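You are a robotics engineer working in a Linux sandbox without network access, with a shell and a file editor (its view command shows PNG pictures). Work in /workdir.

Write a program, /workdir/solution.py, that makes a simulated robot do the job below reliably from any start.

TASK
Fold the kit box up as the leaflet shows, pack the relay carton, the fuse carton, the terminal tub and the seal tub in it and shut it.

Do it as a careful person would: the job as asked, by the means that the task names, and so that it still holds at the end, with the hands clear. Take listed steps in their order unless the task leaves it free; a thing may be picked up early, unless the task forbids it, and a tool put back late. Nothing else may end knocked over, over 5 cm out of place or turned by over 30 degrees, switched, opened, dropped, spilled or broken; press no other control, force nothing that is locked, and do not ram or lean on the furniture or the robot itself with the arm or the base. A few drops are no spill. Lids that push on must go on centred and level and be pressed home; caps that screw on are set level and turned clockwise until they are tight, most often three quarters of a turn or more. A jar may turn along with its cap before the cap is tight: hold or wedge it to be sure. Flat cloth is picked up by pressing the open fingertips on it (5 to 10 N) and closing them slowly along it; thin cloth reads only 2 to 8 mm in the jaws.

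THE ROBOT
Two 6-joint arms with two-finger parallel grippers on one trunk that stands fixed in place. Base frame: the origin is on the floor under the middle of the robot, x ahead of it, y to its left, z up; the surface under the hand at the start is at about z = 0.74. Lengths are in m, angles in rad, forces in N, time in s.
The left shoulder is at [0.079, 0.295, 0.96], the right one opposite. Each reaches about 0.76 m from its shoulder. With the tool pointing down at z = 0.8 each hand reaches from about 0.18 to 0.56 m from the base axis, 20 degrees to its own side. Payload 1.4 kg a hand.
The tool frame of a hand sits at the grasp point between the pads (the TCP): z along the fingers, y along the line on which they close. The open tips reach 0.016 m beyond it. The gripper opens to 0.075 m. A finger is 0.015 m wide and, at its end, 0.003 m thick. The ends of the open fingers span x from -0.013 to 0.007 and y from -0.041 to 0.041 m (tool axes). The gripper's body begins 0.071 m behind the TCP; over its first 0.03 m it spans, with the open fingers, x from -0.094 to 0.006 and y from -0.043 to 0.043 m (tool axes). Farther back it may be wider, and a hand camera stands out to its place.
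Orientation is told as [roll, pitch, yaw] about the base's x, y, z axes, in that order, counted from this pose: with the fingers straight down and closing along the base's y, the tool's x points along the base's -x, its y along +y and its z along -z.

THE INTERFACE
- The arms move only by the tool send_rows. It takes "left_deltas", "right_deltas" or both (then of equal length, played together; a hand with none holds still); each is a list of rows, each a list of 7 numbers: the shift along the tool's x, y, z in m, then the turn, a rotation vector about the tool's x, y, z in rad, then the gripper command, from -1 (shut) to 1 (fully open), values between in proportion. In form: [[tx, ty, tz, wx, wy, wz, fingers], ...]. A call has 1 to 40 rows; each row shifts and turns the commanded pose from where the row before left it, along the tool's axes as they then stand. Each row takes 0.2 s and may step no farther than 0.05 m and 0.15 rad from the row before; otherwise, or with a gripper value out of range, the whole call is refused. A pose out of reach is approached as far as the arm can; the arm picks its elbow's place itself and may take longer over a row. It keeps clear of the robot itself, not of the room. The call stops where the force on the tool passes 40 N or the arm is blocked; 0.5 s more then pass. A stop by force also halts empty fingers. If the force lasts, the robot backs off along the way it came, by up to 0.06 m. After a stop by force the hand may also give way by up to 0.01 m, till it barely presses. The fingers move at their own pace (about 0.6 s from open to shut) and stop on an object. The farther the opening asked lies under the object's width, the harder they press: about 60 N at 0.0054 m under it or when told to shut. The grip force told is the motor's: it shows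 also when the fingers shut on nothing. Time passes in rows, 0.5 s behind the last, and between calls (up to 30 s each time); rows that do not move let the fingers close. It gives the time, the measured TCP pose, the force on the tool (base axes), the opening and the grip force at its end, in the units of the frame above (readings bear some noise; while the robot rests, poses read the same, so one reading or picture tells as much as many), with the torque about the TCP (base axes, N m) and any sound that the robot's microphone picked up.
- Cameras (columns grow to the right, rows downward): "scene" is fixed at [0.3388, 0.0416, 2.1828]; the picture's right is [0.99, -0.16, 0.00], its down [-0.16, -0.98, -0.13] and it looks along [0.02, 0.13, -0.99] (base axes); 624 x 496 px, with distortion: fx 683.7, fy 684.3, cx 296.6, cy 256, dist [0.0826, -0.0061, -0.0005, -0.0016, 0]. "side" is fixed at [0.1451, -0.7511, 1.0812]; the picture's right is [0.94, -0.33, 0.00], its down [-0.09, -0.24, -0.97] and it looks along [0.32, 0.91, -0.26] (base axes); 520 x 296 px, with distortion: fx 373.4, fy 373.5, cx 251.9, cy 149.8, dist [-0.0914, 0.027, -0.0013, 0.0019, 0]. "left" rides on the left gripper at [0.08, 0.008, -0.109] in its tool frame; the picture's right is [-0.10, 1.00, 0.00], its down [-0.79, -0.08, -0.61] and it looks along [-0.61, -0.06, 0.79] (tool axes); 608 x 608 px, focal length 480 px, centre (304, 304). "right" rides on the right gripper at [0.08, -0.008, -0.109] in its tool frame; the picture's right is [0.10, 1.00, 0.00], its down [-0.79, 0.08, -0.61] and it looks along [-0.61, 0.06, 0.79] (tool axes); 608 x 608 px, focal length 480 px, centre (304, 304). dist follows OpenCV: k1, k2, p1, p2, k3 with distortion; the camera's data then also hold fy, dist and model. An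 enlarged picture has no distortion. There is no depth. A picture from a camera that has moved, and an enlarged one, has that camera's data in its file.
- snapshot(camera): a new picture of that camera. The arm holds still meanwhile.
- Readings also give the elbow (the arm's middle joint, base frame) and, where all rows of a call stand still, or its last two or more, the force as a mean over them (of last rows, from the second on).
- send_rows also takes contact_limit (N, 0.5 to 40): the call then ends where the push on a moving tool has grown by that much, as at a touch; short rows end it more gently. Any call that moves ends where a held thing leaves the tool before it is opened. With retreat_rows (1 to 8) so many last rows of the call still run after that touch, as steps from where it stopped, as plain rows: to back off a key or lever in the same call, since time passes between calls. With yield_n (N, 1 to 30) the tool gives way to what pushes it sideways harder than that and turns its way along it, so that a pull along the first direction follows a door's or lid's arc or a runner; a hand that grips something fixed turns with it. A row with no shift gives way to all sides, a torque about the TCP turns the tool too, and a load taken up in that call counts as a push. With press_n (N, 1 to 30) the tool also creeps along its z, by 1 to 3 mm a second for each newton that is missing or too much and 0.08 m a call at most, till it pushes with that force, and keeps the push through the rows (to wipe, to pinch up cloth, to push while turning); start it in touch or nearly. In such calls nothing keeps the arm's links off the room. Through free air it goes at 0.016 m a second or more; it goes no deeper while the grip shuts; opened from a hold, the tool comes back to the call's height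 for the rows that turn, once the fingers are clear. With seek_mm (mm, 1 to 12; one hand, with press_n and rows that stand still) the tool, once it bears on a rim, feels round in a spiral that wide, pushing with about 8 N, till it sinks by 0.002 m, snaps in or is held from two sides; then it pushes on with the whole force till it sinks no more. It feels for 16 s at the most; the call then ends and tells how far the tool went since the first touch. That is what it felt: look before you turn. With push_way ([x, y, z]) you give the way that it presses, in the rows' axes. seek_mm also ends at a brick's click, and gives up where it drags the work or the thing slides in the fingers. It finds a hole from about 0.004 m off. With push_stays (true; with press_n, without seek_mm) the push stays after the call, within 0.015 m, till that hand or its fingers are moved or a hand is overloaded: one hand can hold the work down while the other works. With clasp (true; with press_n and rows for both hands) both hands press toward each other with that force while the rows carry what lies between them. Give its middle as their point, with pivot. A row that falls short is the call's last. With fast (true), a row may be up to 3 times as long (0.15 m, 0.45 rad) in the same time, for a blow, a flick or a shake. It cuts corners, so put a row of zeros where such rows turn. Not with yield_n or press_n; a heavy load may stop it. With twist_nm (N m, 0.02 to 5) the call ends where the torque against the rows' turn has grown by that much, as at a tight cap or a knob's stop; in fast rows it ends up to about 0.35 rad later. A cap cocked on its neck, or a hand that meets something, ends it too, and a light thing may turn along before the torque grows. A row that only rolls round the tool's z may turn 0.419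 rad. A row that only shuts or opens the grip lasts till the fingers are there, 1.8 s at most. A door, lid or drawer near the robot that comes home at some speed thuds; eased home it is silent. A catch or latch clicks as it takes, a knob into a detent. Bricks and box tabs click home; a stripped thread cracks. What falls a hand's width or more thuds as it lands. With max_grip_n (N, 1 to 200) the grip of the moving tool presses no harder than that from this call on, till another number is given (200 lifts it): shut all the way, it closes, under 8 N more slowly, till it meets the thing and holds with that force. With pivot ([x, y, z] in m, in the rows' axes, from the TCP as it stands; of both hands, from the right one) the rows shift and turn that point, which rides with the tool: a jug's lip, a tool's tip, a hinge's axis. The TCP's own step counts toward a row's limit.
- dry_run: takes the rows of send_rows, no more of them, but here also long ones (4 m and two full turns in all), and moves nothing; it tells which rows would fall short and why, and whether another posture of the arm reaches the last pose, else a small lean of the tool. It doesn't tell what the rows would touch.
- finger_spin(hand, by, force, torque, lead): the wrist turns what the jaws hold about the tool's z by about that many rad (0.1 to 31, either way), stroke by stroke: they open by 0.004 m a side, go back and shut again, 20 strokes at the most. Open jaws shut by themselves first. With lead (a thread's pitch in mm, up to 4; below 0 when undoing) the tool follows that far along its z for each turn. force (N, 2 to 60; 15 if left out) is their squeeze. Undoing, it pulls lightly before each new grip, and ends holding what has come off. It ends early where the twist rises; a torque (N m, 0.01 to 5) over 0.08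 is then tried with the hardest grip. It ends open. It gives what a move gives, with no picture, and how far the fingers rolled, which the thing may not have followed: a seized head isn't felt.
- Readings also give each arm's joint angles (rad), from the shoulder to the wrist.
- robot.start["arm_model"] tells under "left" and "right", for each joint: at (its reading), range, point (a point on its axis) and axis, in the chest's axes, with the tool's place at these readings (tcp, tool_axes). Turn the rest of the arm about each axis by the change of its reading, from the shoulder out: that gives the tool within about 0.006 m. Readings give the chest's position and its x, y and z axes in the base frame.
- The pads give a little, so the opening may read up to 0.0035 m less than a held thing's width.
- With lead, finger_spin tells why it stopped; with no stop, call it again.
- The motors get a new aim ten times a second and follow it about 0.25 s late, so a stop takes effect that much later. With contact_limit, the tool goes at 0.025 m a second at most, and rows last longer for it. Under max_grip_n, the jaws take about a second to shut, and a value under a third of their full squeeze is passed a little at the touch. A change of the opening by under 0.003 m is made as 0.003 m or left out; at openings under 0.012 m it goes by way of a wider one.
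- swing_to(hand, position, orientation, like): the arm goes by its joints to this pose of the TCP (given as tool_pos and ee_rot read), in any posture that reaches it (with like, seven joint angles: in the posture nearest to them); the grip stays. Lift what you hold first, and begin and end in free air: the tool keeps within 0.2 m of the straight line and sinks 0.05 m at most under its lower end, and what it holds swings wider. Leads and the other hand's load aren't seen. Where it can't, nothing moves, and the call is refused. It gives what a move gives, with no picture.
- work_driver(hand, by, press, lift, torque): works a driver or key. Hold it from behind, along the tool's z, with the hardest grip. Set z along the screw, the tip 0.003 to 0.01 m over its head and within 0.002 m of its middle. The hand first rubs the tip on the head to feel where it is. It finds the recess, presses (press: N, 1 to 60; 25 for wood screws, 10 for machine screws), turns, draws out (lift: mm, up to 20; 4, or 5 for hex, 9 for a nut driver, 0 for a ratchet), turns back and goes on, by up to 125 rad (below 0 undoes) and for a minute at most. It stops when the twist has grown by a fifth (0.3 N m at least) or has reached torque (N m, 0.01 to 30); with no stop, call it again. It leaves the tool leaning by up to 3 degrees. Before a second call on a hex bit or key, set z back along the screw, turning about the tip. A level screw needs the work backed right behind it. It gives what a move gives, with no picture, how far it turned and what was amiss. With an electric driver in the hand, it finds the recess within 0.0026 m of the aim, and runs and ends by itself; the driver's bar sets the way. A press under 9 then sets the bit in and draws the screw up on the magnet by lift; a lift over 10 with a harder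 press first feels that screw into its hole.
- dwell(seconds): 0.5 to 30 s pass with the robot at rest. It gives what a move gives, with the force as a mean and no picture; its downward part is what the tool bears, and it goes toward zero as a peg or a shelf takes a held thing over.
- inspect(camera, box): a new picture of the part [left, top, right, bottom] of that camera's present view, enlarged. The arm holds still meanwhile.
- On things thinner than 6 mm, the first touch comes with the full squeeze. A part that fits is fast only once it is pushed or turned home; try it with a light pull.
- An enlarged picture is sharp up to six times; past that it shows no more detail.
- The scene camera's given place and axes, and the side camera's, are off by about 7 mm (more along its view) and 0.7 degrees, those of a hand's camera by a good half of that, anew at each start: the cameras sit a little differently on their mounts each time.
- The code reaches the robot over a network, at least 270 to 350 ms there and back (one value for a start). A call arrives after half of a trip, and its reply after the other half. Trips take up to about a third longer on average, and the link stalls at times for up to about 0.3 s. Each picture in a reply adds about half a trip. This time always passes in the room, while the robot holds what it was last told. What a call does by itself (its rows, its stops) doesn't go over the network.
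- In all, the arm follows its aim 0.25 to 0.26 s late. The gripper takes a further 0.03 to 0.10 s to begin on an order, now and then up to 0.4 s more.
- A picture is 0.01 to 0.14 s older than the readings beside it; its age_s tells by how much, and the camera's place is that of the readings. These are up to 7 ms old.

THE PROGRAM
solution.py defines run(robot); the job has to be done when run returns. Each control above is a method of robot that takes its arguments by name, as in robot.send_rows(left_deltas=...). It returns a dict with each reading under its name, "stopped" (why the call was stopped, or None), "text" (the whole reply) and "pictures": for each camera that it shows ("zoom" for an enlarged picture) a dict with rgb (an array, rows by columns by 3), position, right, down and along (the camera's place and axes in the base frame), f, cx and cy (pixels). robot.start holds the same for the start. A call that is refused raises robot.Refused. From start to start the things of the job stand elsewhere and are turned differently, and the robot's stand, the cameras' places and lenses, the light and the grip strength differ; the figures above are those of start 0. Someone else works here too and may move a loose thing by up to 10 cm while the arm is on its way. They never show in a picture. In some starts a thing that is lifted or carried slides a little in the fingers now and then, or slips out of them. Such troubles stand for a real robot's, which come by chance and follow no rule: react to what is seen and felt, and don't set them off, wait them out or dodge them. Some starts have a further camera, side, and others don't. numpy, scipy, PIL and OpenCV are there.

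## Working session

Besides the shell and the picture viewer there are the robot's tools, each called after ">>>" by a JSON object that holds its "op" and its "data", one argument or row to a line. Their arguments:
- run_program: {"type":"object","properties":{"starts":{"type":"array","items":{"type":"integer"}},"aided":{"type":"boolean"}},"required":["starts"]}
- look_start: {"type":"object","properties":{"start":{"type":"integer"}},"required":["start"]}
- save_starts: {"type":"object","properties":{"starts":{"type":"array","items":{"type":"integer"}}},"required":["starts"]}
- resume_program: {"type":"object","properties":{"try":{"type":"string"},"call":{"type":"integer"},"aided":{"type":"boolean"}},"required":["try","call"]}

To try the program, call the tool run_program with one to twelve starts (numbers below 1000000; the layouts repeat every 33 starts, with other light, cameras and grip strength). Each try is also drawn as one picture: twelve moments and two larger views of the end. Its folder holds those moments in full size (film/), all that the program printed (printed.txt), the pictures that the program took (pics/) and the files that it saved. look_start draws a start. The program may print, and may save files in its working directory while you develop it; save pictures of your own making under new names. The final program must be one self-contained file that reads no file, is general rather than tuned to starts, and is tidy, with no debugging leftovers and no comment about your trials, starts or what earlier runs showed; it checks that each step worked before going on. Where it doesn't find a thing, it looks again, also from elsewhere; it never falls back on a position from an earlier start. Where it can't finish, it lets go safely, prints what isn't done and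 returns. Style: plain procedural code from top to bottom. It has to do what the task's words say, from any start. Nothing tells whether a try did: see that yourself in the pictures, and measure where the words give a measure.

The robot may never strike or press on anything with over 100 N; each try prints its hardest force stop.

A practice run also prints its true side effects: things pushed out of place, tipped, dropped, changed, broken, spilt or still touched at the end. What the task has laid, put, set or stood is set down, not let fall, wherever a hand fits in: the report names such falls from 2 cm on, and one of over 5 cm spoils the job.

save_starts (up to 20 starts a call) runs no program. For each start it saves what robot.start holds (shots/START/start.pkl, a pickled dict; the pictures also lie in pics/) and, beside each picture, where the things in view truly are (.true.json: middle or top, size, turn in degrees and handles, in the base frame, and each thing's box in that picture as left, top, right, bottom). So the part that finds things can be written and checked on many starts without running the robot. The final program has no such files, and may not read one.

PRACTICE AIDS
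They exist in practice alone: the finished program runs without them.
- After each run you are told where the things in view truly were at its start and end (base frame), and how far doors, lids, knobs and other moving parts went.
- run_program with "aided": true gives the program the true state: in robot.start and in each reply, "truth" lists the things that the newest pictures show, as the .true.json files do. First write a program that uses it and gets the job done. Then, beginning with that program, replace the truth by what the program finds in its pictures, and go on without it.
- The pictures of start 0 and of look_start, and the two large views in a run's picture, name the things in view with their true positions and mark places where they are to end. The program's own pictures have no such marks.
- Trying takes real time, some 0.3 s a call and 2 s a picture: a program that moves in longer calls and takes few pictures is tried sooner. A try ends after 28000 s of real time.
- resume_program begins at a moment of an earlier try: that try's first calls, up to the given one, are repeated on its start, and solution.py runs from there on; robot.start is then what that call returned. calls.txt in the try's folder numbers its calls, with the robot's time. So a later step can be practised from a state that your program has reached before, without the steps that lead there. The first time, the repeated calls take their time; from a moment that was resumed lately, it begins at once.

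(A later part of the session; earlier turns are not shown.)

```bash
cd /workdir; sed -n 1,470p dev/core.py
```

```text
import collections
import re
import types
import cv2
import numpy as np
from scipy.ndimage import map_coordinates
from scipy.spatial import cKDTree
from scipy.spatial.transform import Rotation

S = types.SimpleNamespace()
HANDS = ('left', 'right')
SIGN = {'left': -1, 'right': 1}
OTHER = {'left': 'right', 'right': 'left'}
UP = np.array([0, 0, 1.0])
TABLE = 0.74
MM = 0.001
DEG = np.pi / 180


class Unfinished(Exception):
    """A step could not be done."""


class Lost(Exception):
    """The box is not where, or not as, it was expected."""


# ---------------------------------------------------------------- poses

def sin(degrees):
    return np.sin(degrees * DEG)


def cos(degrees):
    return np.cos(degrees * DEG)


def rx(a):
    c, s = np.cos(a), np.sin(a)
    return np.array([[1, 0, 0], [0, c, -s], [0, s, c]])


def ry(a):
    c, s = np.cos(a), np.sin(a)
    return np.array([[c, 0, s], [0, 1, 0], [-s, 0, c]])


def rz(a):
    c, s = np.cos(a), np.sin(a)
    return np.array([[c, -s, 0], [s, c, 0], [0, 0, 1]])


def rotmat(v):
    return cv2.Rodrigues(np.array(v, float))[0]


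def rotvec(R):
    return Rotation.from_matrix(R).as_rotvec()


def frame(R=np.eye(3), p=(0, 0, 0)):
    M = np.eye(4)
    M[:3, :3], M[:3, 3] = R, p
    return M


def inv(M):
    return frame(M[:3, :3].T, -M[:3, :3].T @ M[:3, 3])


def apply(M, p):
    return np.asarray(p, float) @ M[:3, :3].T + M[:3, 3]


def shifted(M, d):
    return frame(M[:3, :3], M[:3, 3] + d)


def between(A, B, s):
    turn = rotvec(A[:3, :3].T @ B[:3, :3])
    return frame(A[:3, :3] @ rotmat(s * turn), A[:3, 3] + s * (B[:3, 3] - A[:3, 3]))


def apart(A, B):
    return np.linalg.norm(A[:3, 3] - B[:3, 3]), np.linalg.norm(rotvec(A[:3, :3].T @ B[:3, :3]))


def unit(v):
    return v / np.maximum(np.linalg.norm(v, axis=-1, keepdims=True), 1e-12)


def wrap(a):
    return (a + np.pi) % (2 * np.pi) - np.pi


# ---------------------------------------------------------------- the arms
# Joint angles count from "upper arm upright, forearm level, tool down", alike for both arms.

DOWN = np.diag([-1.0, 1, -1])
SHOULDER = {'left': np.array([0.06, 0.3, 0.96]), 'right': np.array([0.06, -0.3, 0.96])}
Q_LOW = np.array([-2.0, -1.535, -1.535, -3.106, -1.535, -2.059])
Q_HIGH = np.array([2.0, 2.059, 1.483, -0.035, 1.535, 2.059])
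UPPER, FORE = 0.264, np.hypot(0.245, 0.06)
WRIST_TO_TCP = np.array([-0.044, 0, -0.1663])
FRICTION_LAG = np.array([0.004, 0.013, 0.008, 0.005, 0.008, 0.006])
STIFFNESS = np.array([72.0, 75, 70, 8.7, 9, 9])
PLAY = 0.003
TIP = frame(p=(0.001, 0, 0.016))


def links(hand, q):
    """Tool pose, and a point and the axis of each joint."""
    R1 = rz(q[0])
    p2 = SHOULDER[hand] + R1 @ [0.02, 0, 0]
    p3 = p2 + R1 @ ry(q[1]) @ [0, 0, UPPER]
    p4 = p3 + R1 @ ry(q[1] + q[2]) @ [0.245, 0, 0.06]
    R4 = R1 @ ry(q[1] + q[2] + q[3])
    wrist = p4 + R4 @ [0, 0, -0.074]
    R6 = R4 @ rx(-q[4]) @ rz(-q[5])
    points = np.array([SHOULDER[hand], p2, p3, p4, wrist, wrist])
    axes = np.array([R1[:, 2], R1[:, 1], R1[:, 1], R1[:, 1], -R4[:, 0], -R6[:, 2]])
    return frame(R6 @ DOWN, wrist + R6 @ WRIST_TO_TCP), points, axes


def fk(hand, q):
    return links(hand, q)[0]


def ik(hand, M):
    R6 = M[:3, :3] @ DOWN
    w = M[:3, 3] - R6 @ WRIST_TO_TCP - SHOULDER[hand]
    q1 = np.arctan2(w[1], w[0])
    L = rz(-q1) @ R6
    pitch, side, roll = np.arctan2(L[0, 2], L[2, 2]), np.arcsin(np.clip(L[1, 2], -1, 1)), -np.arctan2(L[1, 0], L[1, 1])
    x, z = np.hypot(w[0], w[1]) - 0.02 + 0.074 * np.sin(pitch), w[2] + 0.074 * np.cos(pitch)
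    d = np.hypot(x, z)
    q2 = np.arctan2(x, z) - np.arccos(np.clip((UPPER ** 2 + d * d - FORE ** 2) / (2 * UPPER * d), -1, 1))
    elbow = np.arccos(np.clip((UPPER ** 2 + FORE ** 2 - d * d) / (2 * UPPER * FORE), -1, 1))
    q3 = np.pi - elbow - np.arctan2(0.245, 0.06)
    return np.array([q1, q2, q3, pitch - q2 - q3, side, roll])


def push_torques(hand, q, force):
    """The joint torques with which the fingertips push with this force."""
    M, points, axes = links(hand, q)
    return np.cross(axes, apply(M, TIP[:3, 3]) - points) @ force


def weight_torques(hand, q):
    M, points, axes = links(hand, q)
    centres = np.array([(points[1] + points[2]) / 2, (points[2] + points[3]) / 2, points[3], points[4],
                        apply(M, [-0.044, 0, -0.1])])
    loads = 9.8 * np.array([1.5, 1.0, 0.45, 0.35, 0.8])
    moments = [loads[max(j - 1, 0):] @ (centres[max(j - 1, 0):] - points[j]) for j in range(6)]
    return np.array([m[0] * a[1] - m[1] * a[0] for m, a in zip(moments, axes)])


# ---------------------------------------------------------------- the blank (mm; +y points to the lid)

def mirrored(outline):
    return [(-x, y) for x, y in outline[::-1]]


def both_halves(outline):
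    return outline + mirrored(outline)


CARD = 0.003
SIDE = [(86.5, -63.2), (129.3, -63.2), (129.3, 63.2), (86.5, 63.2)]
FRONT_EAR = [(89.3, -63.2), (89.3, -118), (117.3, -118), (127.2, -98.4), (127.2, -63.2)]
BACK_EAR = [(89.3, 63.2), (127.2, 63.2), (127.2, 93.8), (117.3, 113.4), (89.3, 113.4)]
WING = [(82.2, 116), (88.5, 117.3), (95.5, 121.8), (103, 129.7), (110, 141), (116.6, 154.2), (116.6, 212.5), (82.2, 226)]
SLOT = [(29.2, -61.3), (29.2, -56.8), (65.6, -56.8), (65.6, -61.3)]
PANELS = {  # parent, a point of the crease, its axis, outline
    'base': ('base', (0, 0), (0, 0), both_halves([(86.5, -66.5), (86.5, 66.5)])),
    'rside': ('base', (86.5, 0), (0, -1), SIDE),
    'lside': ('base', (-86.5, 0), (0, 1), mirrored(SIDE)),
    'rfe': ('rside', (0, -63.2), (-1, 0), FRONT_EAR),
    'lfe': ('lside', (0, -63.2), (-1, 0), mirrored(FRONT_EAR)),
    'rbe': ('rside', (0, 63.2), (1, 0), BACK_EAR),
    'lbe': ('lside', (0, 63.2), (1, 0), mirrored(BACK_EAR)),
    'front': ('base', (0, -66.5), (-1, 0), both_halves([(87.6, -109.5), (87.6, -71), (86.3, -66.5)])),
    'top': ('front', (0, -109.5), (-1, 0), both_halves([(83.4, -116.4), (83.4, -109.5)])),
    'inner': ('top', (0, -116.4), (-1, 0), both_halves([(29.9, -156.2), (31.8, -159.2), (62.8, -159.2),
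                                                        (64.9, -156.2), (80.5, -156.2), (83.4, -116.4)])),
    'back': ('base', (0, 66.5), (1, 0), both_halves([(86.2, 66.5), (86.2, 109.8)])),
    'lid': ('back', (0, 109.8), (1, 0), both_halves([(82.2, 109.8), (82.2, 232.7)])),
    'rwing': ('lid', (82.2, 0), (0, -1), WING),
    'lwing': ('lid', (-82.2, 0), (0, 1), mirrored(WING)),
    'flap': ('lid', (0, 232.7), (1, 0), both_halves([(77, 232.7), (65.5, 267.3)])),
}
NAMES = list(PANELS)
PARENT = [NAMES.index(p[0]) for p in PANELS.values()]
CREASE_AT = np.array([(*p[1], 0) for p in PANELS.values()]) * MM
CREASE_AXIS = np.array([(*p[2], 0) for p in PANELS.values()], float)
OUTLINES = [np.array(p[3]) * MM for p in PANELS.values()]
SLOTS = [np.array(SLOT) * MM, np.array(mirrored(SLOT)) * MM]
CARRIED_BY = np.zeros((len(NAMES), len(NAMES)))
for _i in range(1, len(NAMES)):
    CARRIED_BY[_i] = CARRIED_BY[PARENT[_i]]
    CARRIED_BY[_i, _i] = 1


def panel_frames(B, angles):
    """For each panel, the map from the flat blank to the room."""
    F = [B]
    for i in range(1, len(NAMES)):
        R = rotmat(CREASE_AXIS[i] * angles[i - 1])
        F.append(F[PARENT[i]] @ frame(R, CREASE_AT[i] - R @ CREASE_AT[i]))
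    return np.array(F)


def rim_points(step):
    panel, point, normal = [], [], []
    for i, outline in list(enumerate(OUTLINES)) + [(0, slot) for slot in SLOTS]:
        for a, b in zip(outline, np.roll(outline, -1, 0)):
            n = max(1, int(np.linalg.norm(b - a) / step))
            along = unit(b - a)
            for s in (np.arange(n) + 0.5) / n:
                panel.append(i)
                point.append([*(a + s * (b - a)), 0])
                normal.append([along[1], -along[0], 0])
    return np.array(panel), np.array(point), np.array(normal)


RIM_PANEL, RIM_POINT, RIM_NORMAL = rim_points(0.002)


def within(outline, xy):
    a, b = outline[None], np.roll(outline, -1, 0)[None]
    x, y = xy[:, :1], xy[:, 1:2]
    crossing = a[..., 0] + (b[..., 0] - a[..., 0]) * (y - a[..., 1]) / (b[..., 1] - a[..., 1] + 1e-15)
    return (((a[..., 1] > y) != (b[..., 1] > y)) & (x < crossing)).sum(1) % 2 == 1


def first_hit(F, eye, X):
    """Share of the way from the eye to each point at which card is met (inf: none)."""
    best = np.full(len(X), np.inf)
    for i, outline in enumerate(OUTLINES):
        o, d = apply(inv(F[i]), eye), (X - eye) @ F[i, :3, :3]
        low, high = outline.min(0), outline.max(0)
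        for z in (-CARD / 2, 0, CARD / 2):
            s = (z - o[2]) / (d[:, 2] + 1e-12)
            xy = o[:2] + s[:, None] * d[:, :2]
            k = np.nonzero((s > 0) & (s < best) & (xy > low).all(1) & (xy < high).all(1))[0]
            k = k[within(outline, xy[k])]
            if i == 0:
                k = k[~(within(SLOTS[0], xy[k]) | within(SLOTS[1], xy[k]))]
            best[k] = s[k]
    return best


# ---------------------------------------------------------------- what is estimated
# One Gaussian holds the box's pose, its fold angles, the scene camera's error and the arms' errors.

BOX, FOLDS, SCENE = slice(0, 6), slice(6, 20), slice(20, 26)
ARM = {'left': slice(26, 59), 'right': slice(59, 92)}
MOUNT, OFFSET, SAG, SLACK, LENS, WANDER = (slice(0, 6), slice(6, 12), slice(12, 15), slice(15, 21), slice(21, 27),
                                           slice(27, 33))
WANDER_SIGMA = 0.002


def start_estimate():
    mean, sigma = np.zeros(33), np.zeros(33)
    sigma[MOUNT] = [0.02, 0.02, 0.01, 0.01, 0.01, 0.005]
    sigma[OFFSET] = [0.02, 0.02, 0.02, 0.07, 0.04, 0.06]
    mean[SAG], sigma[SAG] = [0, 0.004, 0.008], [0.002, 0.003, 0.006]
    mean[SLACK], sigma[SLACK] = [0.003, 0.001, 0.001, 0.001, 0.002, 0.0015], 0.0012
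    sigma[LENS] = [0.003] * 3 + [0.006] * 3
    sigma[WANDER] = WANDER_SIGMA
    S.x = np.r_[0.4, 0, TABLE + CARD / 2, np.zeros(23), mean, mean]
    S.P = np.diag(np.r_[1, 1, 1e-4, 1e-3, 1e-3, 1, [0.003] * 14, [0.006] * 3 + [0.01] * 3, sigma, sigma] ** 2)


def box_pose(x=None):
    x = S.x if x is None else x
    return frame(rotmat([x[3], x[4], 0]) @ rz(x[5]), x[:3])


def fold(name):
    return S.x[5 + NAMES.index(name)] / DEG


def expect(name, degrees, doubt):
    """Forget what is known of a fold, and expect it about here."""
    i = 5 + NAMES.index(name)
    S.P[i, :] = S.P[:, i] = 0
    S.x[i], S.P[i, i] = degrees * DEG, (doubt * DEG) ** 2


def box_may_have_moved(shift, turn):
    for i, doubt in ((0, shift), (1, shift), (5, turn)):
        S.P[i, i] += doubt ** 2


def joint_errors(e, hand, q, slack):
    sag = np.r_[0, e[SAG], 0, 0] * weight_torques(hand, q)
    return e[OFFSET] + e[WANDER] + sag - e[SLACK] * slack


def mount(e):
    return frame(rotmat(e[MOUNT][3:]), e[MOUNT][:3])


def tool(hand, x=None):
    """Where the tool truly is."""
    e, q = (S.x if x is None else x)[ARM[hand]], S.q[hand]
    return mount(e) @ fk(hand, q + joint_errors(e, hand, q, S.slack[hand]))


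def tip(hand):
    """The tool's frame, moved to the middle between the fingertips."""
    return tool(hand) @ TIP


def joints_for(hand, M, slack=np.zeros(6)):
    """The joint readings that truly put the fingertips at M."""
    e = S.x[ARM[hand]]
    true = ik(hand, inv(mount(e)) @ M @ inv(TIP))
    return true - joint_errors(e, hand, true - e[OFFSET], slack)


def camera_pose(camera, picture, x):
    u, _, v = np.linalg.svd(np.stack([picture['right'], picture['down'], picture['along']], 1))
    told = frame(u @ v, picture['position'])
    if camera == 'scene':
        return told @ frame(rotmat(x[SCENE][3:]), x[SCENE][:3])
    lens = x[ARM[camera]][LENS]
    return tool(camera, x) @ CAMERA_ON_TOOL[camera] @ frame(rotmat(lens[3:]), lens[:3])


def camera_on_tool(side):
    along = unit(np.array([-0.6092, -0.0596 * side, 0.7908]))
    right = unit(np.cross([0, 0, 1], along)) * -1
    return frame(np.stack([right, np.cross(along, right), along], 1), [0.0801, 0.0078 * side, -0.1092])


CAMERA_ON_TOOL = {'left': camera_on_tool(1), 'right': camera_on_tool(-1)}


def camera_jacobian(camera, picture, x):
    C, J = camera_pose(camera, picture, x), np.zeros((6, len(x)))
    block = SCENE if camera == 'scene' else ARM[camera]
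    for i in range(block.start, block.stop):
        moved = x.copy()
        moved[i] += 1e-5
        D = camera_pose(camera, picture, moved)
        W = D[:3, :3] @ C[:3, :3].T
        J[:, i] = np.r_[D[:3, 3] - C[:3, 3], W[2, 1], W[0, 2], W[1, 0]] / 1e-5
    return J


def project(picture, C, X):
    c = (X - C[:3, 3]) @ C[:3, :3]
    z = np.maximum(c[..., 2], 1e-3)
    x, y = c[..., 0] / z, c[..., 1] / z
    if 'dist' in picture:
        k1, k2, p1, p2, k3 = picture['dist']
        r = np.minimum(x * x + y * y, 1.5)
        g = 1 + r * (k1 + r * (k2 + r * k3))
        x, y = x * g + 2 * p1 * x * y + p2 * (r + 2 * x * x), y * g + p1 * (r + 2 * y * y) + 2 * p2 * x * y
    return np.stack([picture['cx'] + picture['f'] * x, picture['cy'] + picture.get('fy', picture['f']) * y], -1) - 0.5


def fuse(H, residual):
    """Kalman update with residuals that are scaled to unit noise."""
    gain = S.P @ H.T @ np.linalg.inv(H @ S.P @ H.T + np.eye(len(H)))
    S.x = S.x + gain @ residual
    S.P = S.P - gain @ H @ S.P
    S.P = (S.P + S.P.T) / 2


# ---------------------------------------------------------------- pictures

def hues(camera, picture):
    """Smoothed picture, its log red/green and blue/green with the colour cast taken out, and its brightness."""
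    image = cv2.GaussianBlur(picture['rgb'].astype(np.float32), (0, 0), 0.8)
    red, blue = (np.log((image[..., k] + 4) / (image[..., 1] + 4)) for k in (0, 2))
    bench = (red < -0.13) & (red > -0.42) & (abs(blue + 0.17) < 0.2) & (image[..., 1] > 55)
    if bench.mean() > 0.08:
        S.cast[camera] = np.median(red[bench]) + 0.25, np.median(blue[bench]) + 0.18, np.median(image[..., 1][bench])
    cast = S.cast.get(camera, (0, 0, 100))
    return image, red - cast[0], blue - cast[1], image[..., 1] / cast[2]


def gripper_parts(width):
    """The gripper as convex lumps of points in the tool's frame."""
    def lump(xs, ys, zs):
        return np.array([(x, y, z) for x in xs for y in ys for z in zs], float)
    parts = [lump((-101, 7), (-44, 44), (-66, -92)), lump((-76, -12), (-32, 32), (-92, -200)),
             lump((-15, 100), (-22, 22), (-112, -140))]
    cuts = [(16, -5, 2.2), (-12, -30, 7), (-30, -46, 13), (-44, -62, 19), (-57, -96, 27), (-68, -98, 33)]
    for side in (-1, 1):
        inner = side * width / MM / 2
        for pair in zip(cuts, cuts[1:]):
            parts.append(np.vstack([lump((x, 7), (inner, inner + side * thick), (z,)) for z, x, thick in pair]))
    return [part * MM for part in parts]


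def hands_mask(camera, picture, C):
    mask = np.zeros(picture['rgb'].shape[:2], np.uint8)
    for hand in HANDS:
        parts = gripper_parts(S.now[hand + '_gripper_width'])
        for part in parts[:1] + parts[3:] if hand == camera else parts:
            X = apply(tool(hand), part)
            depth = (X - C[:3, 3]) @ C[:3, 2]
            if depth.min() > 0.01:
                hull = cv2.convexHull(project(picture, C, X).round().astype(np.int32))
                cv2.fillConvexPoly(mask, hull, 1)
                cv2.polylines(mask, [hull], True, 1, int(2 + 0.004 * picture['f'] / depth.mean()))
    return mask > 0


def sample(image, points):
    return map_coordinates(image, [points[..., 1], points[..., 0]], order=1, mode='nearest')


def card_mask(red, blue, light):
    return (red > 0.06) & (red < 0.5) & (blue < -0.15) & (blue > -0.75) & (light > 0.25)


def bench_mask(red, blue, light):
    return (abs(red + 0.25) < 0.14) & (abs(blue + 0.18) < 0.16) & (light > 0.5)


def card_edges(camera, picture, C):
    """Points, to a fraction of a pixel, where card meets bench, and the normals that point off the card."""
    image, red, blue, light = hues(camera, picture)
    card = card_mask(red, blue, light)
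    warm = (cv2.GaussianBlur(red, (0, 0), 0.7) > 0).astype(np.uint8)
    ys, xs = np.nonzero(warm - cv2.erode(warm, np.array([[0, 1, 0], [1, 1, 1], [0, 1, 0]], np.uint8)))
    smooth = cv2.GaussianBlur(np.clip(red, -0.25, 0.25), (0, 0), 1.3)
    n = -unit(np.stack([cv2.Sobel(smooth, -1, 1, 0)[ys, xs], cv2.Sobel(smooth, -1, 0, 1)[ys, xs]], 1))
    u = np.stack([xs, ys], 1) + 0.5 * n
    dull = (red < -0.08) & (np.hypot(red + 0.25, blue + 0.18) < 0.3)
    keep = ((sample(card * 1.0, u - 3 * n) > 0.5) & (sample(dull * 1.0, u + 3 * n) > 0.5) & (sample(dull * 1.0, u + 6 * n) > 0.5)
            & ~hands_mask(camera, picture, C)[ys, xs] & (u > 4).all(1) & (u < np.array(red.shape[::-1]) - 5).all(1))
    u, n = u[keep][::2], n[keep][::2]
    steps = np.arange(-3, 3.1, 0.5)
    profile = sample(image[..., 0] - image[..., 1] * np.exp(S.cast.get(camera, (0,))[0] - 0.25),
                     u[:, None] + steps[None, :, None] * n[:, None])
    share = ((profile - profile[:, -1:]) / np.maximum(profile[:, :1] - profile[:, -1:], 1)).clip(0, 1)
    return u + (0.5 * share.sum(1) - 3.25)[:, None] * n, n


def outline_in_view(picture, C, F):
    """The box's silhouette: points in the room, their panels, their pixels and their normals in the picture."""
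    eye, R = C[:3, 3], F[RIM_PANEL, :3, :3]
    X = np.einsum('nij,nj->ni', R, RIM_POINT) + F[RIM_PANEL, :3, 3]
    N, Z = np.einsum('nij,nj->ni', R, RIM_NORMAL), R[:, :, 2]
    view = eye - X
    X = X - Z * (CARD / 2 * np.sign((view * Z).sum(1) * (view * N).sum(1)))[:, None]
    along = np.cross(Z, N)
    out = unit(np.cross(along, view))
    out *= np.sign((out * N).sum(1))[:, None]
    u = project(picture, C, X)
    size = np.array(picture['rgb'].shape[1::-1])
    k = np.nonzero((u > -80).all(1) & (u < size + 80).all(1) & (-view @ C[:3, 2] > 0.03))[0]
    k = k[np.isinf(first_hit(F, eye, X[k] + 0.0005 * out[k]))]
    n = unit(project(picture, C, X[k] + MM * along[k]) - u[k])[:, ::-1] * [1, -1]
    n *= np.sign(((project(picture, C, X[k] + MM * out[k]) - u[k]) * n).sum(1))[:, None]
    return X[k], RIM_PANEL[k], u[k], n


def edge_rows(picture, C, F, X, panel, n, J_camera):
    """How far each edge point moves along its normal with each estimated figure."""
    g = np.stack([((project(picture, C, X + 1e-5 * e) - project(picture, C, X)) * n).sum(1) / 1e-5 for e in np.eye(3)], 1)
    H = -np.c_[g, np.cross(X - C[:3, 3], g)] @ J_camera
    H[:, BOX] = np.c_[g, np.cross(X - F[0, :3, 3], g)]
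    for i in range(1, len(NAMES)):
```

```bash
cd /workdir; sed -n 470,910p dev/core.py
```

```text
    for i in range(1, len(NAMES)):
        arm = X - apply(F[i], CREASE_AT[i])
        H[:, 5 + i] = CARRIED_BY[panel, i] * (np.cross(arm, g) @ (F[i, :3, :3] @ CREASE_AXIS[i]))
    return H


def match_view(camera, picture, edges, x, reaches):
    """Pull the estimate onto the edges of one picture. Gives it, its covariance and the share of edges explained."""
    points, normals = edges
    prior = np.linalg.inv(S.P + 1e-14 * np.eye(len(x)))
    J_camera = camera_jacobian(camera, picture, x)
    info, good = prior, np.zeros(len(points))
    for reach in reaches:
        C, F = camera_pose(camera, picture, x), panel_frames(box_pose(x), x[FOLDS])
        X, panel, u, n = outline_in_view(picture, C, F)
        if len(X) < 5 or len(points) < 5:
            return x, S.P, 0.0
        pixel = picture['f'] * MM / ((X - C[:3, 3]) @ C[:3, 2])
        bend = 2 * max(reach, 3) * np.median(pixel)
        far, k = cKDTree(np.c_[u, bend * n]).query(np.c_[points, bend * normals])
        miss = ((points - u[k]) * n[k]).sum(1)
        scale = np.maximum(reach * pixel[k], 1.0)
        near = far < 2.5 * scale + 1.5 * pixel[k] + 0.2 * bend
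        H = edge_rows(picture, C, F, X, panel, n, J_camera)[k]
        noise = (0.4 ** 2 + (0.25 * pixel[k]) ** 2 + (0.15 * scale) ** 2) * (4 + 4 * pixel[k])
        step = np.zeros(len(x))
        for _ in range(3):
            good = near / (1 + ((miss - H @ step) / scale) ** 2) ** 2
            info = prior + (H.T * (good / noise)) @ H
            step = np.linalg.solve(info, (H.T * (good / noise)) @ miss + prior @ (S.x - x))
        x = x + step
    P = np.linalg.inv(info)
    return x, (P + P.T) / 2, good.mean()


def absorb(camera, picture, wary=1):
    """Update the estimate from a picture's edges; the less sure it is, the farther and the more often they are sought."""
    C, F = camera_pose(camera, picture, S.x), panel_frames(box_pose(), S.x[FOLDS])
    edges = card_edges(camera, picture, C)
    X, panel, _, n = outline_in_view(picture, C, F)
    if len(X) < 20 or len(edges[0]) < 40:
        return False
    H = edge_rows(picture, C, F, X, panel, n, camera_jacobian(camera, picture, S.x))
    doubts = np.sqrt(((H @ S.P) * H).sum(1)) * ((X - C[:3, 3]) @ C[:3, 2]) / picture['f'] / MM
    reach = np.clip(2.5 * np.percentile(doubts, 70), 5, 20) * wary
    reaches = list(np.geomspace(reach, 1.0, int(3.5 * np.log(reach)))) + [0.8, 0.8]
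    best = match_view(camera, picture, edges, S.x, reaches)
    for _ in range(int(reach / 3)):
        if best[2] < 0.72:
            guess = S.rng.multivariate_normal(S.x, S.P, check_valid='ignore')
            best = max(best, match_view(camera, picture, edges, guess, reaches), key=lambda match: match[2])
    S.last_fit = best[2], len(edges[0]), reach  #dev
    if best[2] > 0.4:
        S.x, S.P = best[:2]
    return best[2] > 0.4


def take(camera):
    reply = S.robot.snapshot(camera=camera)
    note(reply)
    return reply['pictures'][camera]


def take_close(centre, radius):
    """An enlarged picture from the scene camera of the place about a point."""
    whole = S.scene
    C = camera_pose('scene', whole, S.x)
    u = project(whole, C, np.asarray(centre, float))
    half = radius * whole['f'] / np.linalg.norm(centre - C[:3, 3])
    size = np.array(whole['rgb'].shape[1::-1])
    half = np.minimum(half * size / size.min(), size / 2)
    u = np.clip(u, half, size - half)
    reply = S.robot.inspect(camera='scene', box=[int(v) for v in np.r_[u - half, u + half]])
    note(reply)
    return reply['pictures']['zoom']


CELL = 0.003
PLAN = np.stack([*np.meshgrid(np.arange(-80, 360) * CELL, np.arange(-220, 220) * CELL), np.full((440, 440), TABLE)], -1)


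def plan_view(camera, picture, image):
    """An image that goes with a picture, laid out on the bench's plan: rows run along y and columns along x."""
    u = project(picture, camera_pose(camera, picture, S.x), PLAN).clip(-9, 9999).astype(np.float32)
    return cv2.remap(image.astype(np.float32), u, None, cv2.INTER_LINEAR)


def free_spots(camera, picture):
    """Points of the bench about which the picture shows it bare."""
    bench = (plan_view(camera, picture, bench_mask(*hues(camera, picture)[1:])) > 0.5).astype(np.uint8)
    room = cv2.distanceTransform(cv2.medianBlur(bench, 3), cv2.DIST_L2, 5) * CELL
    return PLAN[::6, ::6][room[::6, ::6] > 0.036]


def survey(picture):
    """Find the bench's front edge and the foot of the leaflet's stand."""
    _, red, blue, light = hues('scene', picture)
    X = PLAN

    def plan(mask):
        return (plan_view('scene', picture, mask) > 0.5).astype(np.uint8)
    share = plan(bench_mask(red, blue, light) & (light > 0.65))[20:-20].mean(0)
    rise = np.convolve(np.minimum(share, 0.6 * share.max()), [1] * 13 + [-1] * 13, 'same') * (abs(X[0, :, 0] - 0.23) < 0.22)
    S.edge = X[0, rise.argmax(), 0] - CELL / 2
    pale = plan((abs(red - 0.05) < 0.14) & (blue > -0.25) & (light > 1.0)) * ((X[..., 0] > 0.38) & (abs(X[..., 1]) < 0.45))
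    pale = cv2.morphologyEx(cv2.morphologyEx(pale, cv2.MORPH_CLOSE, np.ones((3, 3))), cv2.MORPH_OPEN, np.ones((3, 3)))
    count, labels, stats, _ = cv2.connectedComponentsWithStats(pale)
    if count > 1 and stats[1:, cv2.CC_STAT_AREA].max() > 700:
        board = X[labels == 1 + stats[1:, cv2.CC_STAT_AREA].argmax()]
        turns = np.arange(-40, 41) * DEG
        depths = [board @ rz(turn)[:, 0] for turn in turns]
        R = rz(turns[np.argmax([(depth < depth.min() + 0.012).sum() for depth in depths])])
        behind, along = (board @ R)[:, :2].T
        S.stand = frame(R, R @ [behind.min(), along[behind < behind.min() + 0.035].min(), TABLE])


def stand_gaps(points):
    """How far points are from the leaflet's stand, whose board leans back from its foot."""
    behind, along, up = apply(inv(S.stand), points).T
    return np.hypot(np.maximum(-along, 0), np.maximum(0.45 * up - 0.89 * behind, 0))


def evidence(camera, picture):
    """Lines of sight past the box: the eye, their ends, whether they show card or bench, and the area (mm2) of each."""
    C = camera_pose(camera, picture, S.x)
    _, red, blue, light = hues(camera, picture)
    pixel = picture['f'] * MM / np.linalg.norm(S.x[:3] - C[:3, 3])
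    stride, free = int(3 * pixel) + 1, ~hands_mask(camera, picture, C)
    card, bench = (cv2.erode((mask & free).astype(np.uint8), np.ones((int(5 * pixel) | 1,) * 2))[::stride, ::stride] > 0
                   for mask in (card_mask(red - 0.06, blue + 0.1, light), bench_mask(red, blue, light)))
    v, u = np.nonzero(card | bench)
    rays = np.c_[(np.c_[u, v] * stride + 0.5 - [picture['cx'], picture['cy']]) / picture['f'], np.ones(len(u))] @ C[:3, :3].T
    ends = C[:3, 3] + rays * (TABLE - C[2, 3]) / np.minimum(rays[:, 2:], -0.01)
    near = (np.linalg.norm(ends - S.x[:3], axis=1) < 0.45) & (stand_gaps(ends) > 0.01) & (ends[:, 0] > S.edge - 0.1)
    return C[:3, 3], ends[near], card[v, u][near], (stride / pixel) ** 2


def contradiction(x, eye, ends, card, area):
    """The area (mm2) that shows card where an estimate has bench, or bench where it has card."""
    F, aside = panel_frames(box_pose(x), x[FOLDS]), rz(x[5]) @ [0.0012, 0.0012, 0]
    one, other = (np.isfinite(first_hit(F, eye, ends + d)) != card for d in (aside, -aside))
    return area * (one & other).sum()


def guess_folds(names, sights):
    """Try each of these folds at all angles, and expect it where the picture contradicts it least."""
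    for name in names * min(len(names), 2):
        costs = {}
        for degrees in (fold(name), *range(0, 121, 8)):
            x = S.x.copy()
            x[5 + NAMES.index(name)] = degrees * DEG
            costs[degrees] = contradiction(x, *sights) + 2 * abs(degrees - fold(name))
        expect(name, min(costs, key=costs.get), 6)


def look(camera, *doubtful):
    """Update the estimate from a new picture, if it can be made to agree with that. Gives whether it can."""
    picture = take_close(apply(box_pose(), [0, 0.05, 0]), 0.24) if camera == 'scene' else take(camera)
    x, P = S.x.copy(), S.P.copy()
    for wary in (1, 2):
        if absorb(camera, picture, wary) and contradiction(S.x, *evidence(camera, picture)) < 150 * wary:
            return True
        S.x, S.P = x.copy(), P.copy()
        if wary == 1:
            guess_folds(doubtful, evidence(camera, picture))
            S.P[FOLDS, FOLDS] += np.diag(np.where(abs(S.x[FOLDS]) > 5 * DEG, 3 * DEG, 0) ** 2)
            box_may_have_moved(0.005, 0.04)
            if camera in ARM:
                S.P[ARM[camera], ARM[camera]][WANDER, WANDER] += np.eye(6) * 0.006 ** 2
    return False


def look_before(hand):
    """Look at the box with a hand's camera before that hand touches it."""
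    if not look(hand):
        raise Lost()


def search_box(turn):
    """Search the whole bench for the box as it is folded, turned by up to so many degrees from where it was."""
    half, picture = 95, take('scene')
    _, red, blue, light = hues('scene', picture)
    votes = plan_view('scene', picture, card_mask(red, blue, light) * 1.0 - ((red < -0.12) & (light > 0.4)))
    votes[stand_gaps(PLAN.reshape(-1, 3)).reshape(votes.shape) == 0] = 0
    eye, best = np.array(picture['position']), (-np.inf,)
    for yaw in S.x[5] + np.arange(-turn, turn, 3) * DEG:
        shape = np.zeros((2 * half + 1,) * 2, np.float32)
        for F, outline in zip(panel_frames(frame(rz(yaw), S.x[:3]), S.x[FOLDS]), OUTLINES):
            points = apply(F, np.c_[outline, np.zeros(len(outline))]) - eye
            shadow = eye + points * (TABLE - eye[2]) / points[:, 2:] - S.x[:3]
            cv2.fillPoly(shape, [(shadow[:, :2] / CELL + half).round().astype(np.int32)], 1)
        shape = 2 * shape - cv2.dilate(shape, np.ones((11, 11)))
        _, score, _, where = cv2.minMaxLoc(cv2.matchTemplate(votes, shape / abs(shape).sum(), cv2.TM_CCORR))
        best = max(best, (score, *PLAN[where[1] + half, where[0] + half, :2], wrap(yaw)))
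    for i, value, doubt in zip((0, 1, 5), best[1:], (0.02, 0.02, 0.1)):
        S.P[i, :] = S.P[:, i] = 0
        S.x[i], S.P[i, i] = value, doubt ** 2


def absorb_fingertips(hand, picture):
    """Tie the hand camera to the open fingertips that it sees."""
    image = cv2.GaussianBlur(picture['rgb'].astype(np.float32).max(2), (0, 0), 0.8)
    rows, residual = [], []
    for side in (-1, 1):
        corner = np.array([0.0063, side * (S.now[hand + '_gripper_width'] / 2 + 0.0011), 0.0154])

        def pixel(lens):
            return project(picture, CAMERA_ON_TOOL[hand] @ frame(rotmat(lens[3:]), lens[:3]), corner)
        lens = S.x[ARM[hand]][LENS]
        left, top = (pixel(np.zeros(6)) - [60, 55]).astype(int)
        window = image[top:top + 130, left:left + 120]
        level = (np.percentile(window, 8) + np.percentile(window, 70)) / 2
        dark = cv2.morphologyEx((window < level).astype(np.uint8), cv2.MORPH_OPEN, np.ones((3, 3)))
        _, labels, stats, _ = cv2.connectedComponentsWithStats(dark)
        ys, xs = np.nonzero(labels == 1 + stats[1:, cv2.CC_STAT_AREA].argmax())
        if not 5 < ys.min() < 110 or not 15 < (ys == ys.min() + 20).sum() < 40:
            return False
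        seen = np.array([left + xs[ys < ys.min() + 4].mean(), top + ys.min()])
        H = np.zeros((2, len(S.x)))
        H[:, ARM[hand]][:, LENS] = np.stack([(pixel(lens + 1e-5 * e) - pixel(lens)) / 1e-5 for e in np.eye(6)], 1)
        rows.append(H / 0.6)
        residual.append((seen - pixel(lens)) / 0.6)
    H, residual = np.vstack(rows), np.concatenate(residual)
    if residual @ np.linalg.solve(H @ S.P @ H.T + np.eye(4), residual) > 25:
        return False
    fuse(H, residual)
    return True


# ---------------------------------------------------------------- moving

def told_pose(reply, hand):
    return frame(Rotation.from_euler('xyz', reply[hand + '_ee_rot']).as_matrix() @ DOWN, reply[hand + '_tool_pos'])


def note(reply):
    """Take over the readings of a reply."""
    if 'left_tool_pos' not in reply:
        return
    S.now = reply
    S.heard += reply.get('heard') or ''
    for hand in HANDS:
        q = ik(hand, told_pose(reply, hand))
        moved = q - S.q[hand]
        S.q[hand] = q
        S.slack[hand] = np.clip(S.slack[hand] + moved / PLAY, -1, 1)
        keep = np.exp(-abs(moved).sum() / 0.5)
        i = np.arange(len(S.x))[ARM[hand]][WANDER]
        S.x[i] *= keep
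        S.P[i, :] *= keep
        S.P[:, i] *= keep
        S.P[i, i] += (1 - keep ** 2) * WANDER_SIGMA ** 2


def begin(robot):
    S.robot, S.now, S.scene = robot, robot.start, robot.start['pictures']['scene']
    S.rng, S.cast, S.heard = np.random.default_rng(0), {}, ''
    S.items, S.stand, S.edge = {}, frame(p=(9, 0, TABLE)), 0
    S.calibrated = {hand: False for hand in HANDS}
    S.aim = {hand: told_pose(robot.start, hand) for hand in HANDS}
    S.q = {hand: ik(hand, S.aim[hand]) for hand in HANDS}
    S.slack = {hand: np.zeros(6) for hand in HANDS}
    S.goal, S.width = {}, {hand: 75 for hand in HANDS}
    start_estimate()


def play(aims, rest=0, **options):
    """Send each hand through its list of (commanded tool pose, opening). Gives why it was stopped, if it was."""
    tracks = {hand: [] for hand in aims}
    count = max(len(steps) for steps in aims.values())
    steps = {hand: [(S.aim[hand], 0)] + aims[hand] + aims[hand][-1:] * (count - len(aims[hand])) for hand in aims}
    for k in range(count):
        gaps = [apart(steps[hand][k][0], steps[hand][k + 1][0]) for hand in aims]
        n = int(max(max(d / 0.048, a / 0.14) for d, a in gaps)) + 1
        for hand in aims:
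            (A, _), (B, width) = steps[hand][k:k + 2]
            tracks[hand] += [(between(A, B, (i + 1) / n), width) for i in range(n)]
    tracks = {hand: track + track[-1:] * rest for hand, track in tracks.items()}
    for first in range(0, len(next(iter(tracks.values()))), 40):
        rows = {}
        for hand, track in tracks.items():
            rows[hand + '_deltas'] = []
            for M, width in track[first:first + 40]:
                D = inv(S.aim[hand]) @ M
                rows[hand + '_deltas'].append([float(v) for v in (*D[:3, 3], *rotvec(D[:3, :3]), width / 37.5 - 1)])
                S.aim[hand], S.width[hand] = M, width
        reply = S.robot.send_rows(**rows, **options)
        note(reply)
        for hand, track in tracks.items():
            lag = ik(hand, S.aim[hand]) - S.q[hand]
            way = np.array([ik(hand, M) for M, _ in track[first:first + 40]])
            S.slack[hand] = np.where(np.ptp(way, axis=0) > 0.03, np.clip(lag / FRICTION_LAG * 2, -1, 1), S.slack[hand])
        stopped = reply['stopped'] or ''
        left_over = {hand: [(S.aim[hand], S.width[hand])] for hand in HANDS}
        for hand in HANDS:
            if stopped or hand + ' hand out of reach' in reply['text']:
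                S.aim[hand] = told_pose(reply, hand)
        if 'left the tool' in stopped:
            row = first + int(re.search(r'row (\d+)', stopped).group(1))
            left_over.update({hand: track[row - 1:] for hand, track in tracks.items()})
            return play(left_over, **options)
        if stopped or 'out of reach' in reply['text']:
            return stopped or 'out of reach'
    return None


Step = collections.namedtuple('Step', 'pose width force', defaults=[np.zeros(3)])


def present(hand):
    return S.goal.get(hand, Step(tip(hand), S.width[hand]))


def follow(paths, speed=0.15, turn=0.6, rest=1, **options):
    """Lead the fingertips along straight lines through the given steps, making up for the joints' friction and give."""
    count = max(len(path) for path in paths.values())
    corners = {hand: [present(hand)] + path + path[-1:] * (count - len(path)) for hand, path in paths.items()}
    dense = {hand: [] for hand in paths}
    for k in range(count):
        seconds = 0
        for A, B in (c[k:k + 2] for c in corners.values()):
            far, angle = apart(A.pose, B.pose)
            seconds = max(seconds, far / speed, angle / turn, np.linalg.norm(B.force - A.force) / 20,
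                          abs(B.width - A.width) / 100)
        n = int(seconds / 0.2) + 1
        for hand, c in corners.items():
            A, B = c[k:k + 2]
            dense[hand] += [Step(between(A.pose, B.pose, s), A.width + s * (B.width - A.width), A.force + s * (B.force - A.force))
                            for s in np.arange(1, n + 1) / n]
    aims = {}
    for hand, path in dense.items():
        before, lead, aims[hand] = joints_for(hand, corners[hand][0].pose), S.slack[hand].copy(), []
        for step in path:
            q = joints_for(hand, step.pose)
            lead = np.clip(lead + (q - before) / 0.002, -1, 1)
            give = push_torques(hand, q, step.force) / STIFFNESS
            aims[hand].append((fk(hand, q + give + lead * (FRICTION_LAG + S.x[ARM[hand]][SLACK])), np.clip(step.width, 0, 75)))
            before = q
        S.goal[hand] = path[-1]
    stopped = play(aims, rest, **options)
    if stopped:
        for hand in paths:
            del S.goal[hand]
    return stopped


def settle(hands, tolerance=0.0008, rounds=5):
    """Nudge the joints until the fingertips rest at their goals. Gives the largest distance left."""
    for k in range(rounds + 1):
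        misses = {hand: apart(tip(hand), present(hand).pose)[0] for hand in hands}
        aims = {}
        for hand in hands:
            if misses[hand] > tolerance:
                need = joints_for(hand, present(hand).pose, S.slack[hand]) - S.q[hand]
                lag = ik(hand, S.aim[hand]) - S.q[hand]
                way = np.sign(need)
                unstick = np.clip(0.8 * FRICTION_LAG - way * lag, 0, 1.6 * FRICTION_LAG) + (1 - way * S.slack[hand]) * S.x[ARM[hand]][SLACK]
                aims[hand] = [(fk(hand, S.q[hand] + lag + need + way * unstick * (abs(need) > 0.0015)), S.width[hand])]
        if not aims or k == rounds:
            return max(misses.values())
        play(aims, 1)


def set_grip(hand, width, **options):
    S.goal[hand] = present(hand)._replace(width=width)
    return play({hand: [(S.aim[hand], width)]}, **options)


def attitude(camera, lean_to=0.0, lean=0.0):
    """Fingers down with the hand camera towards one bearing, then the hand leant towards another (degrees)."""
    axis = np.array([-np.sin(lean_to * DEG), np.cos(lean_to * DEG), 0])
    return rotmat(axis * lean * DEG) @ rz((camera - 180) * DEG) @ DOWN


def place_of(x, y, yaw):
    return frame(rz(yaw * DEG), [x, y, TABLE])


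def box_place():
    return place_of(S.x[0], S.x[1], S.x[5] / DEG)


def at(x, y, z, R):
    """A fingertip pose over the box: mm in the box's axes, z above the bench."""
    return box_place() @ frame(R, np.array([x, y, z]) * MM)


def hand_points(M, width):
    """Points spread over the gripper with its fingertips at M."""
    shares = np.array([0, 0.25, 0.5])[:, None, None, None]
    lumps = [(part[None] + shares * (part[:, None] - part[None])).reshape(-1, 3) for part in gripper_parts(width * MM)]
    return apply(M @ inv(TIP), np.vstack(lumps))


def room_gap(points):
    """How far these points stay from the leaflet's stand and from the robot's body."""
    body = np.hypot(np.maximum(points[:, 0] - 0.16, 0), np.maximum(points[:, 2] - 0.87, 0))
    return min(stand_gaps(points).min(), body.min())


def joint_room(hand, M):
    """How far (rad) the arm is from its nearest limit with the fingertips at M."""
    q = joints_for(hand, M)
    return min((q - Q_LOW).min(), (Q_HIGH - q).min(), q[2] + 1.05)


def travel(hand, *goals, speed=0.18):
    """Go along straight lines, turning the hand the way round that the wrist allows."""
    path, before = [], present(hand)
    for goal in goals:
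        A, B = joints_for(hand, before.pose), joints_for(hand, goal.pose)
        for s in (1 / 3, 2 / 3) if abs(A - B).max() > 1 else ():
            halfway = frame(fk(hand, A + s * (B - A))[:3, :3], between(before.pose, goal.pose, s)[:3, 3])
            path.append(Step(halfway, before.width + s * (goal.width - before.width)))
        path.append(goal)
        before = goal
    follow({hand: path}, speed, 0.7)


def withdraw(*hands):
    """Take hands back to the robot, out of the way and out of the view from above."""
    for hand in hands:
        goal = frame(attitude(-SIGN[hand] * 110), [0.2, -SIGN[hand] * 0.31, TABLE + 0.18])
        M, width, _ = present(hand)
        raised = shifted(M, UP * max(TABLE + 0.1 - M[2, 3], 0))
        while joint_room(hand, raised) < 0 and apart(raised, M)[0] < 0.12:
            raised = shifted(raised, 0.01 * unit(SHOULDER[hand] - raised[:3, 3]))
        if apart(M, goal)[0] > 0.01:
            travel(hand, Step(raised, width), Step(goal, 75), speed=0.22)


def look_out(hand, point):
    """A picture of the bench about a point from a hand's camera."""
    out = (point - SHOULDER[hand]) * [1, 1, 0]
    place = SHOULDER[hand] + unit(out) * np.clip(np.linalg.norm(out) - 0.04, 0.2, 0.4)
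    M = frame(attitude(np.arctan2(-out[1], -out[0]) / DEG), [place[0], place[1], TABLE + 0.17])
    while stand_gaps(hand_points(M, 75)).min() < 0.04:
        M = shifted(M, -0.01 * unit(out))
    travel(hand, Step(M, 75), speed=0.22)
    return take(hand)
```

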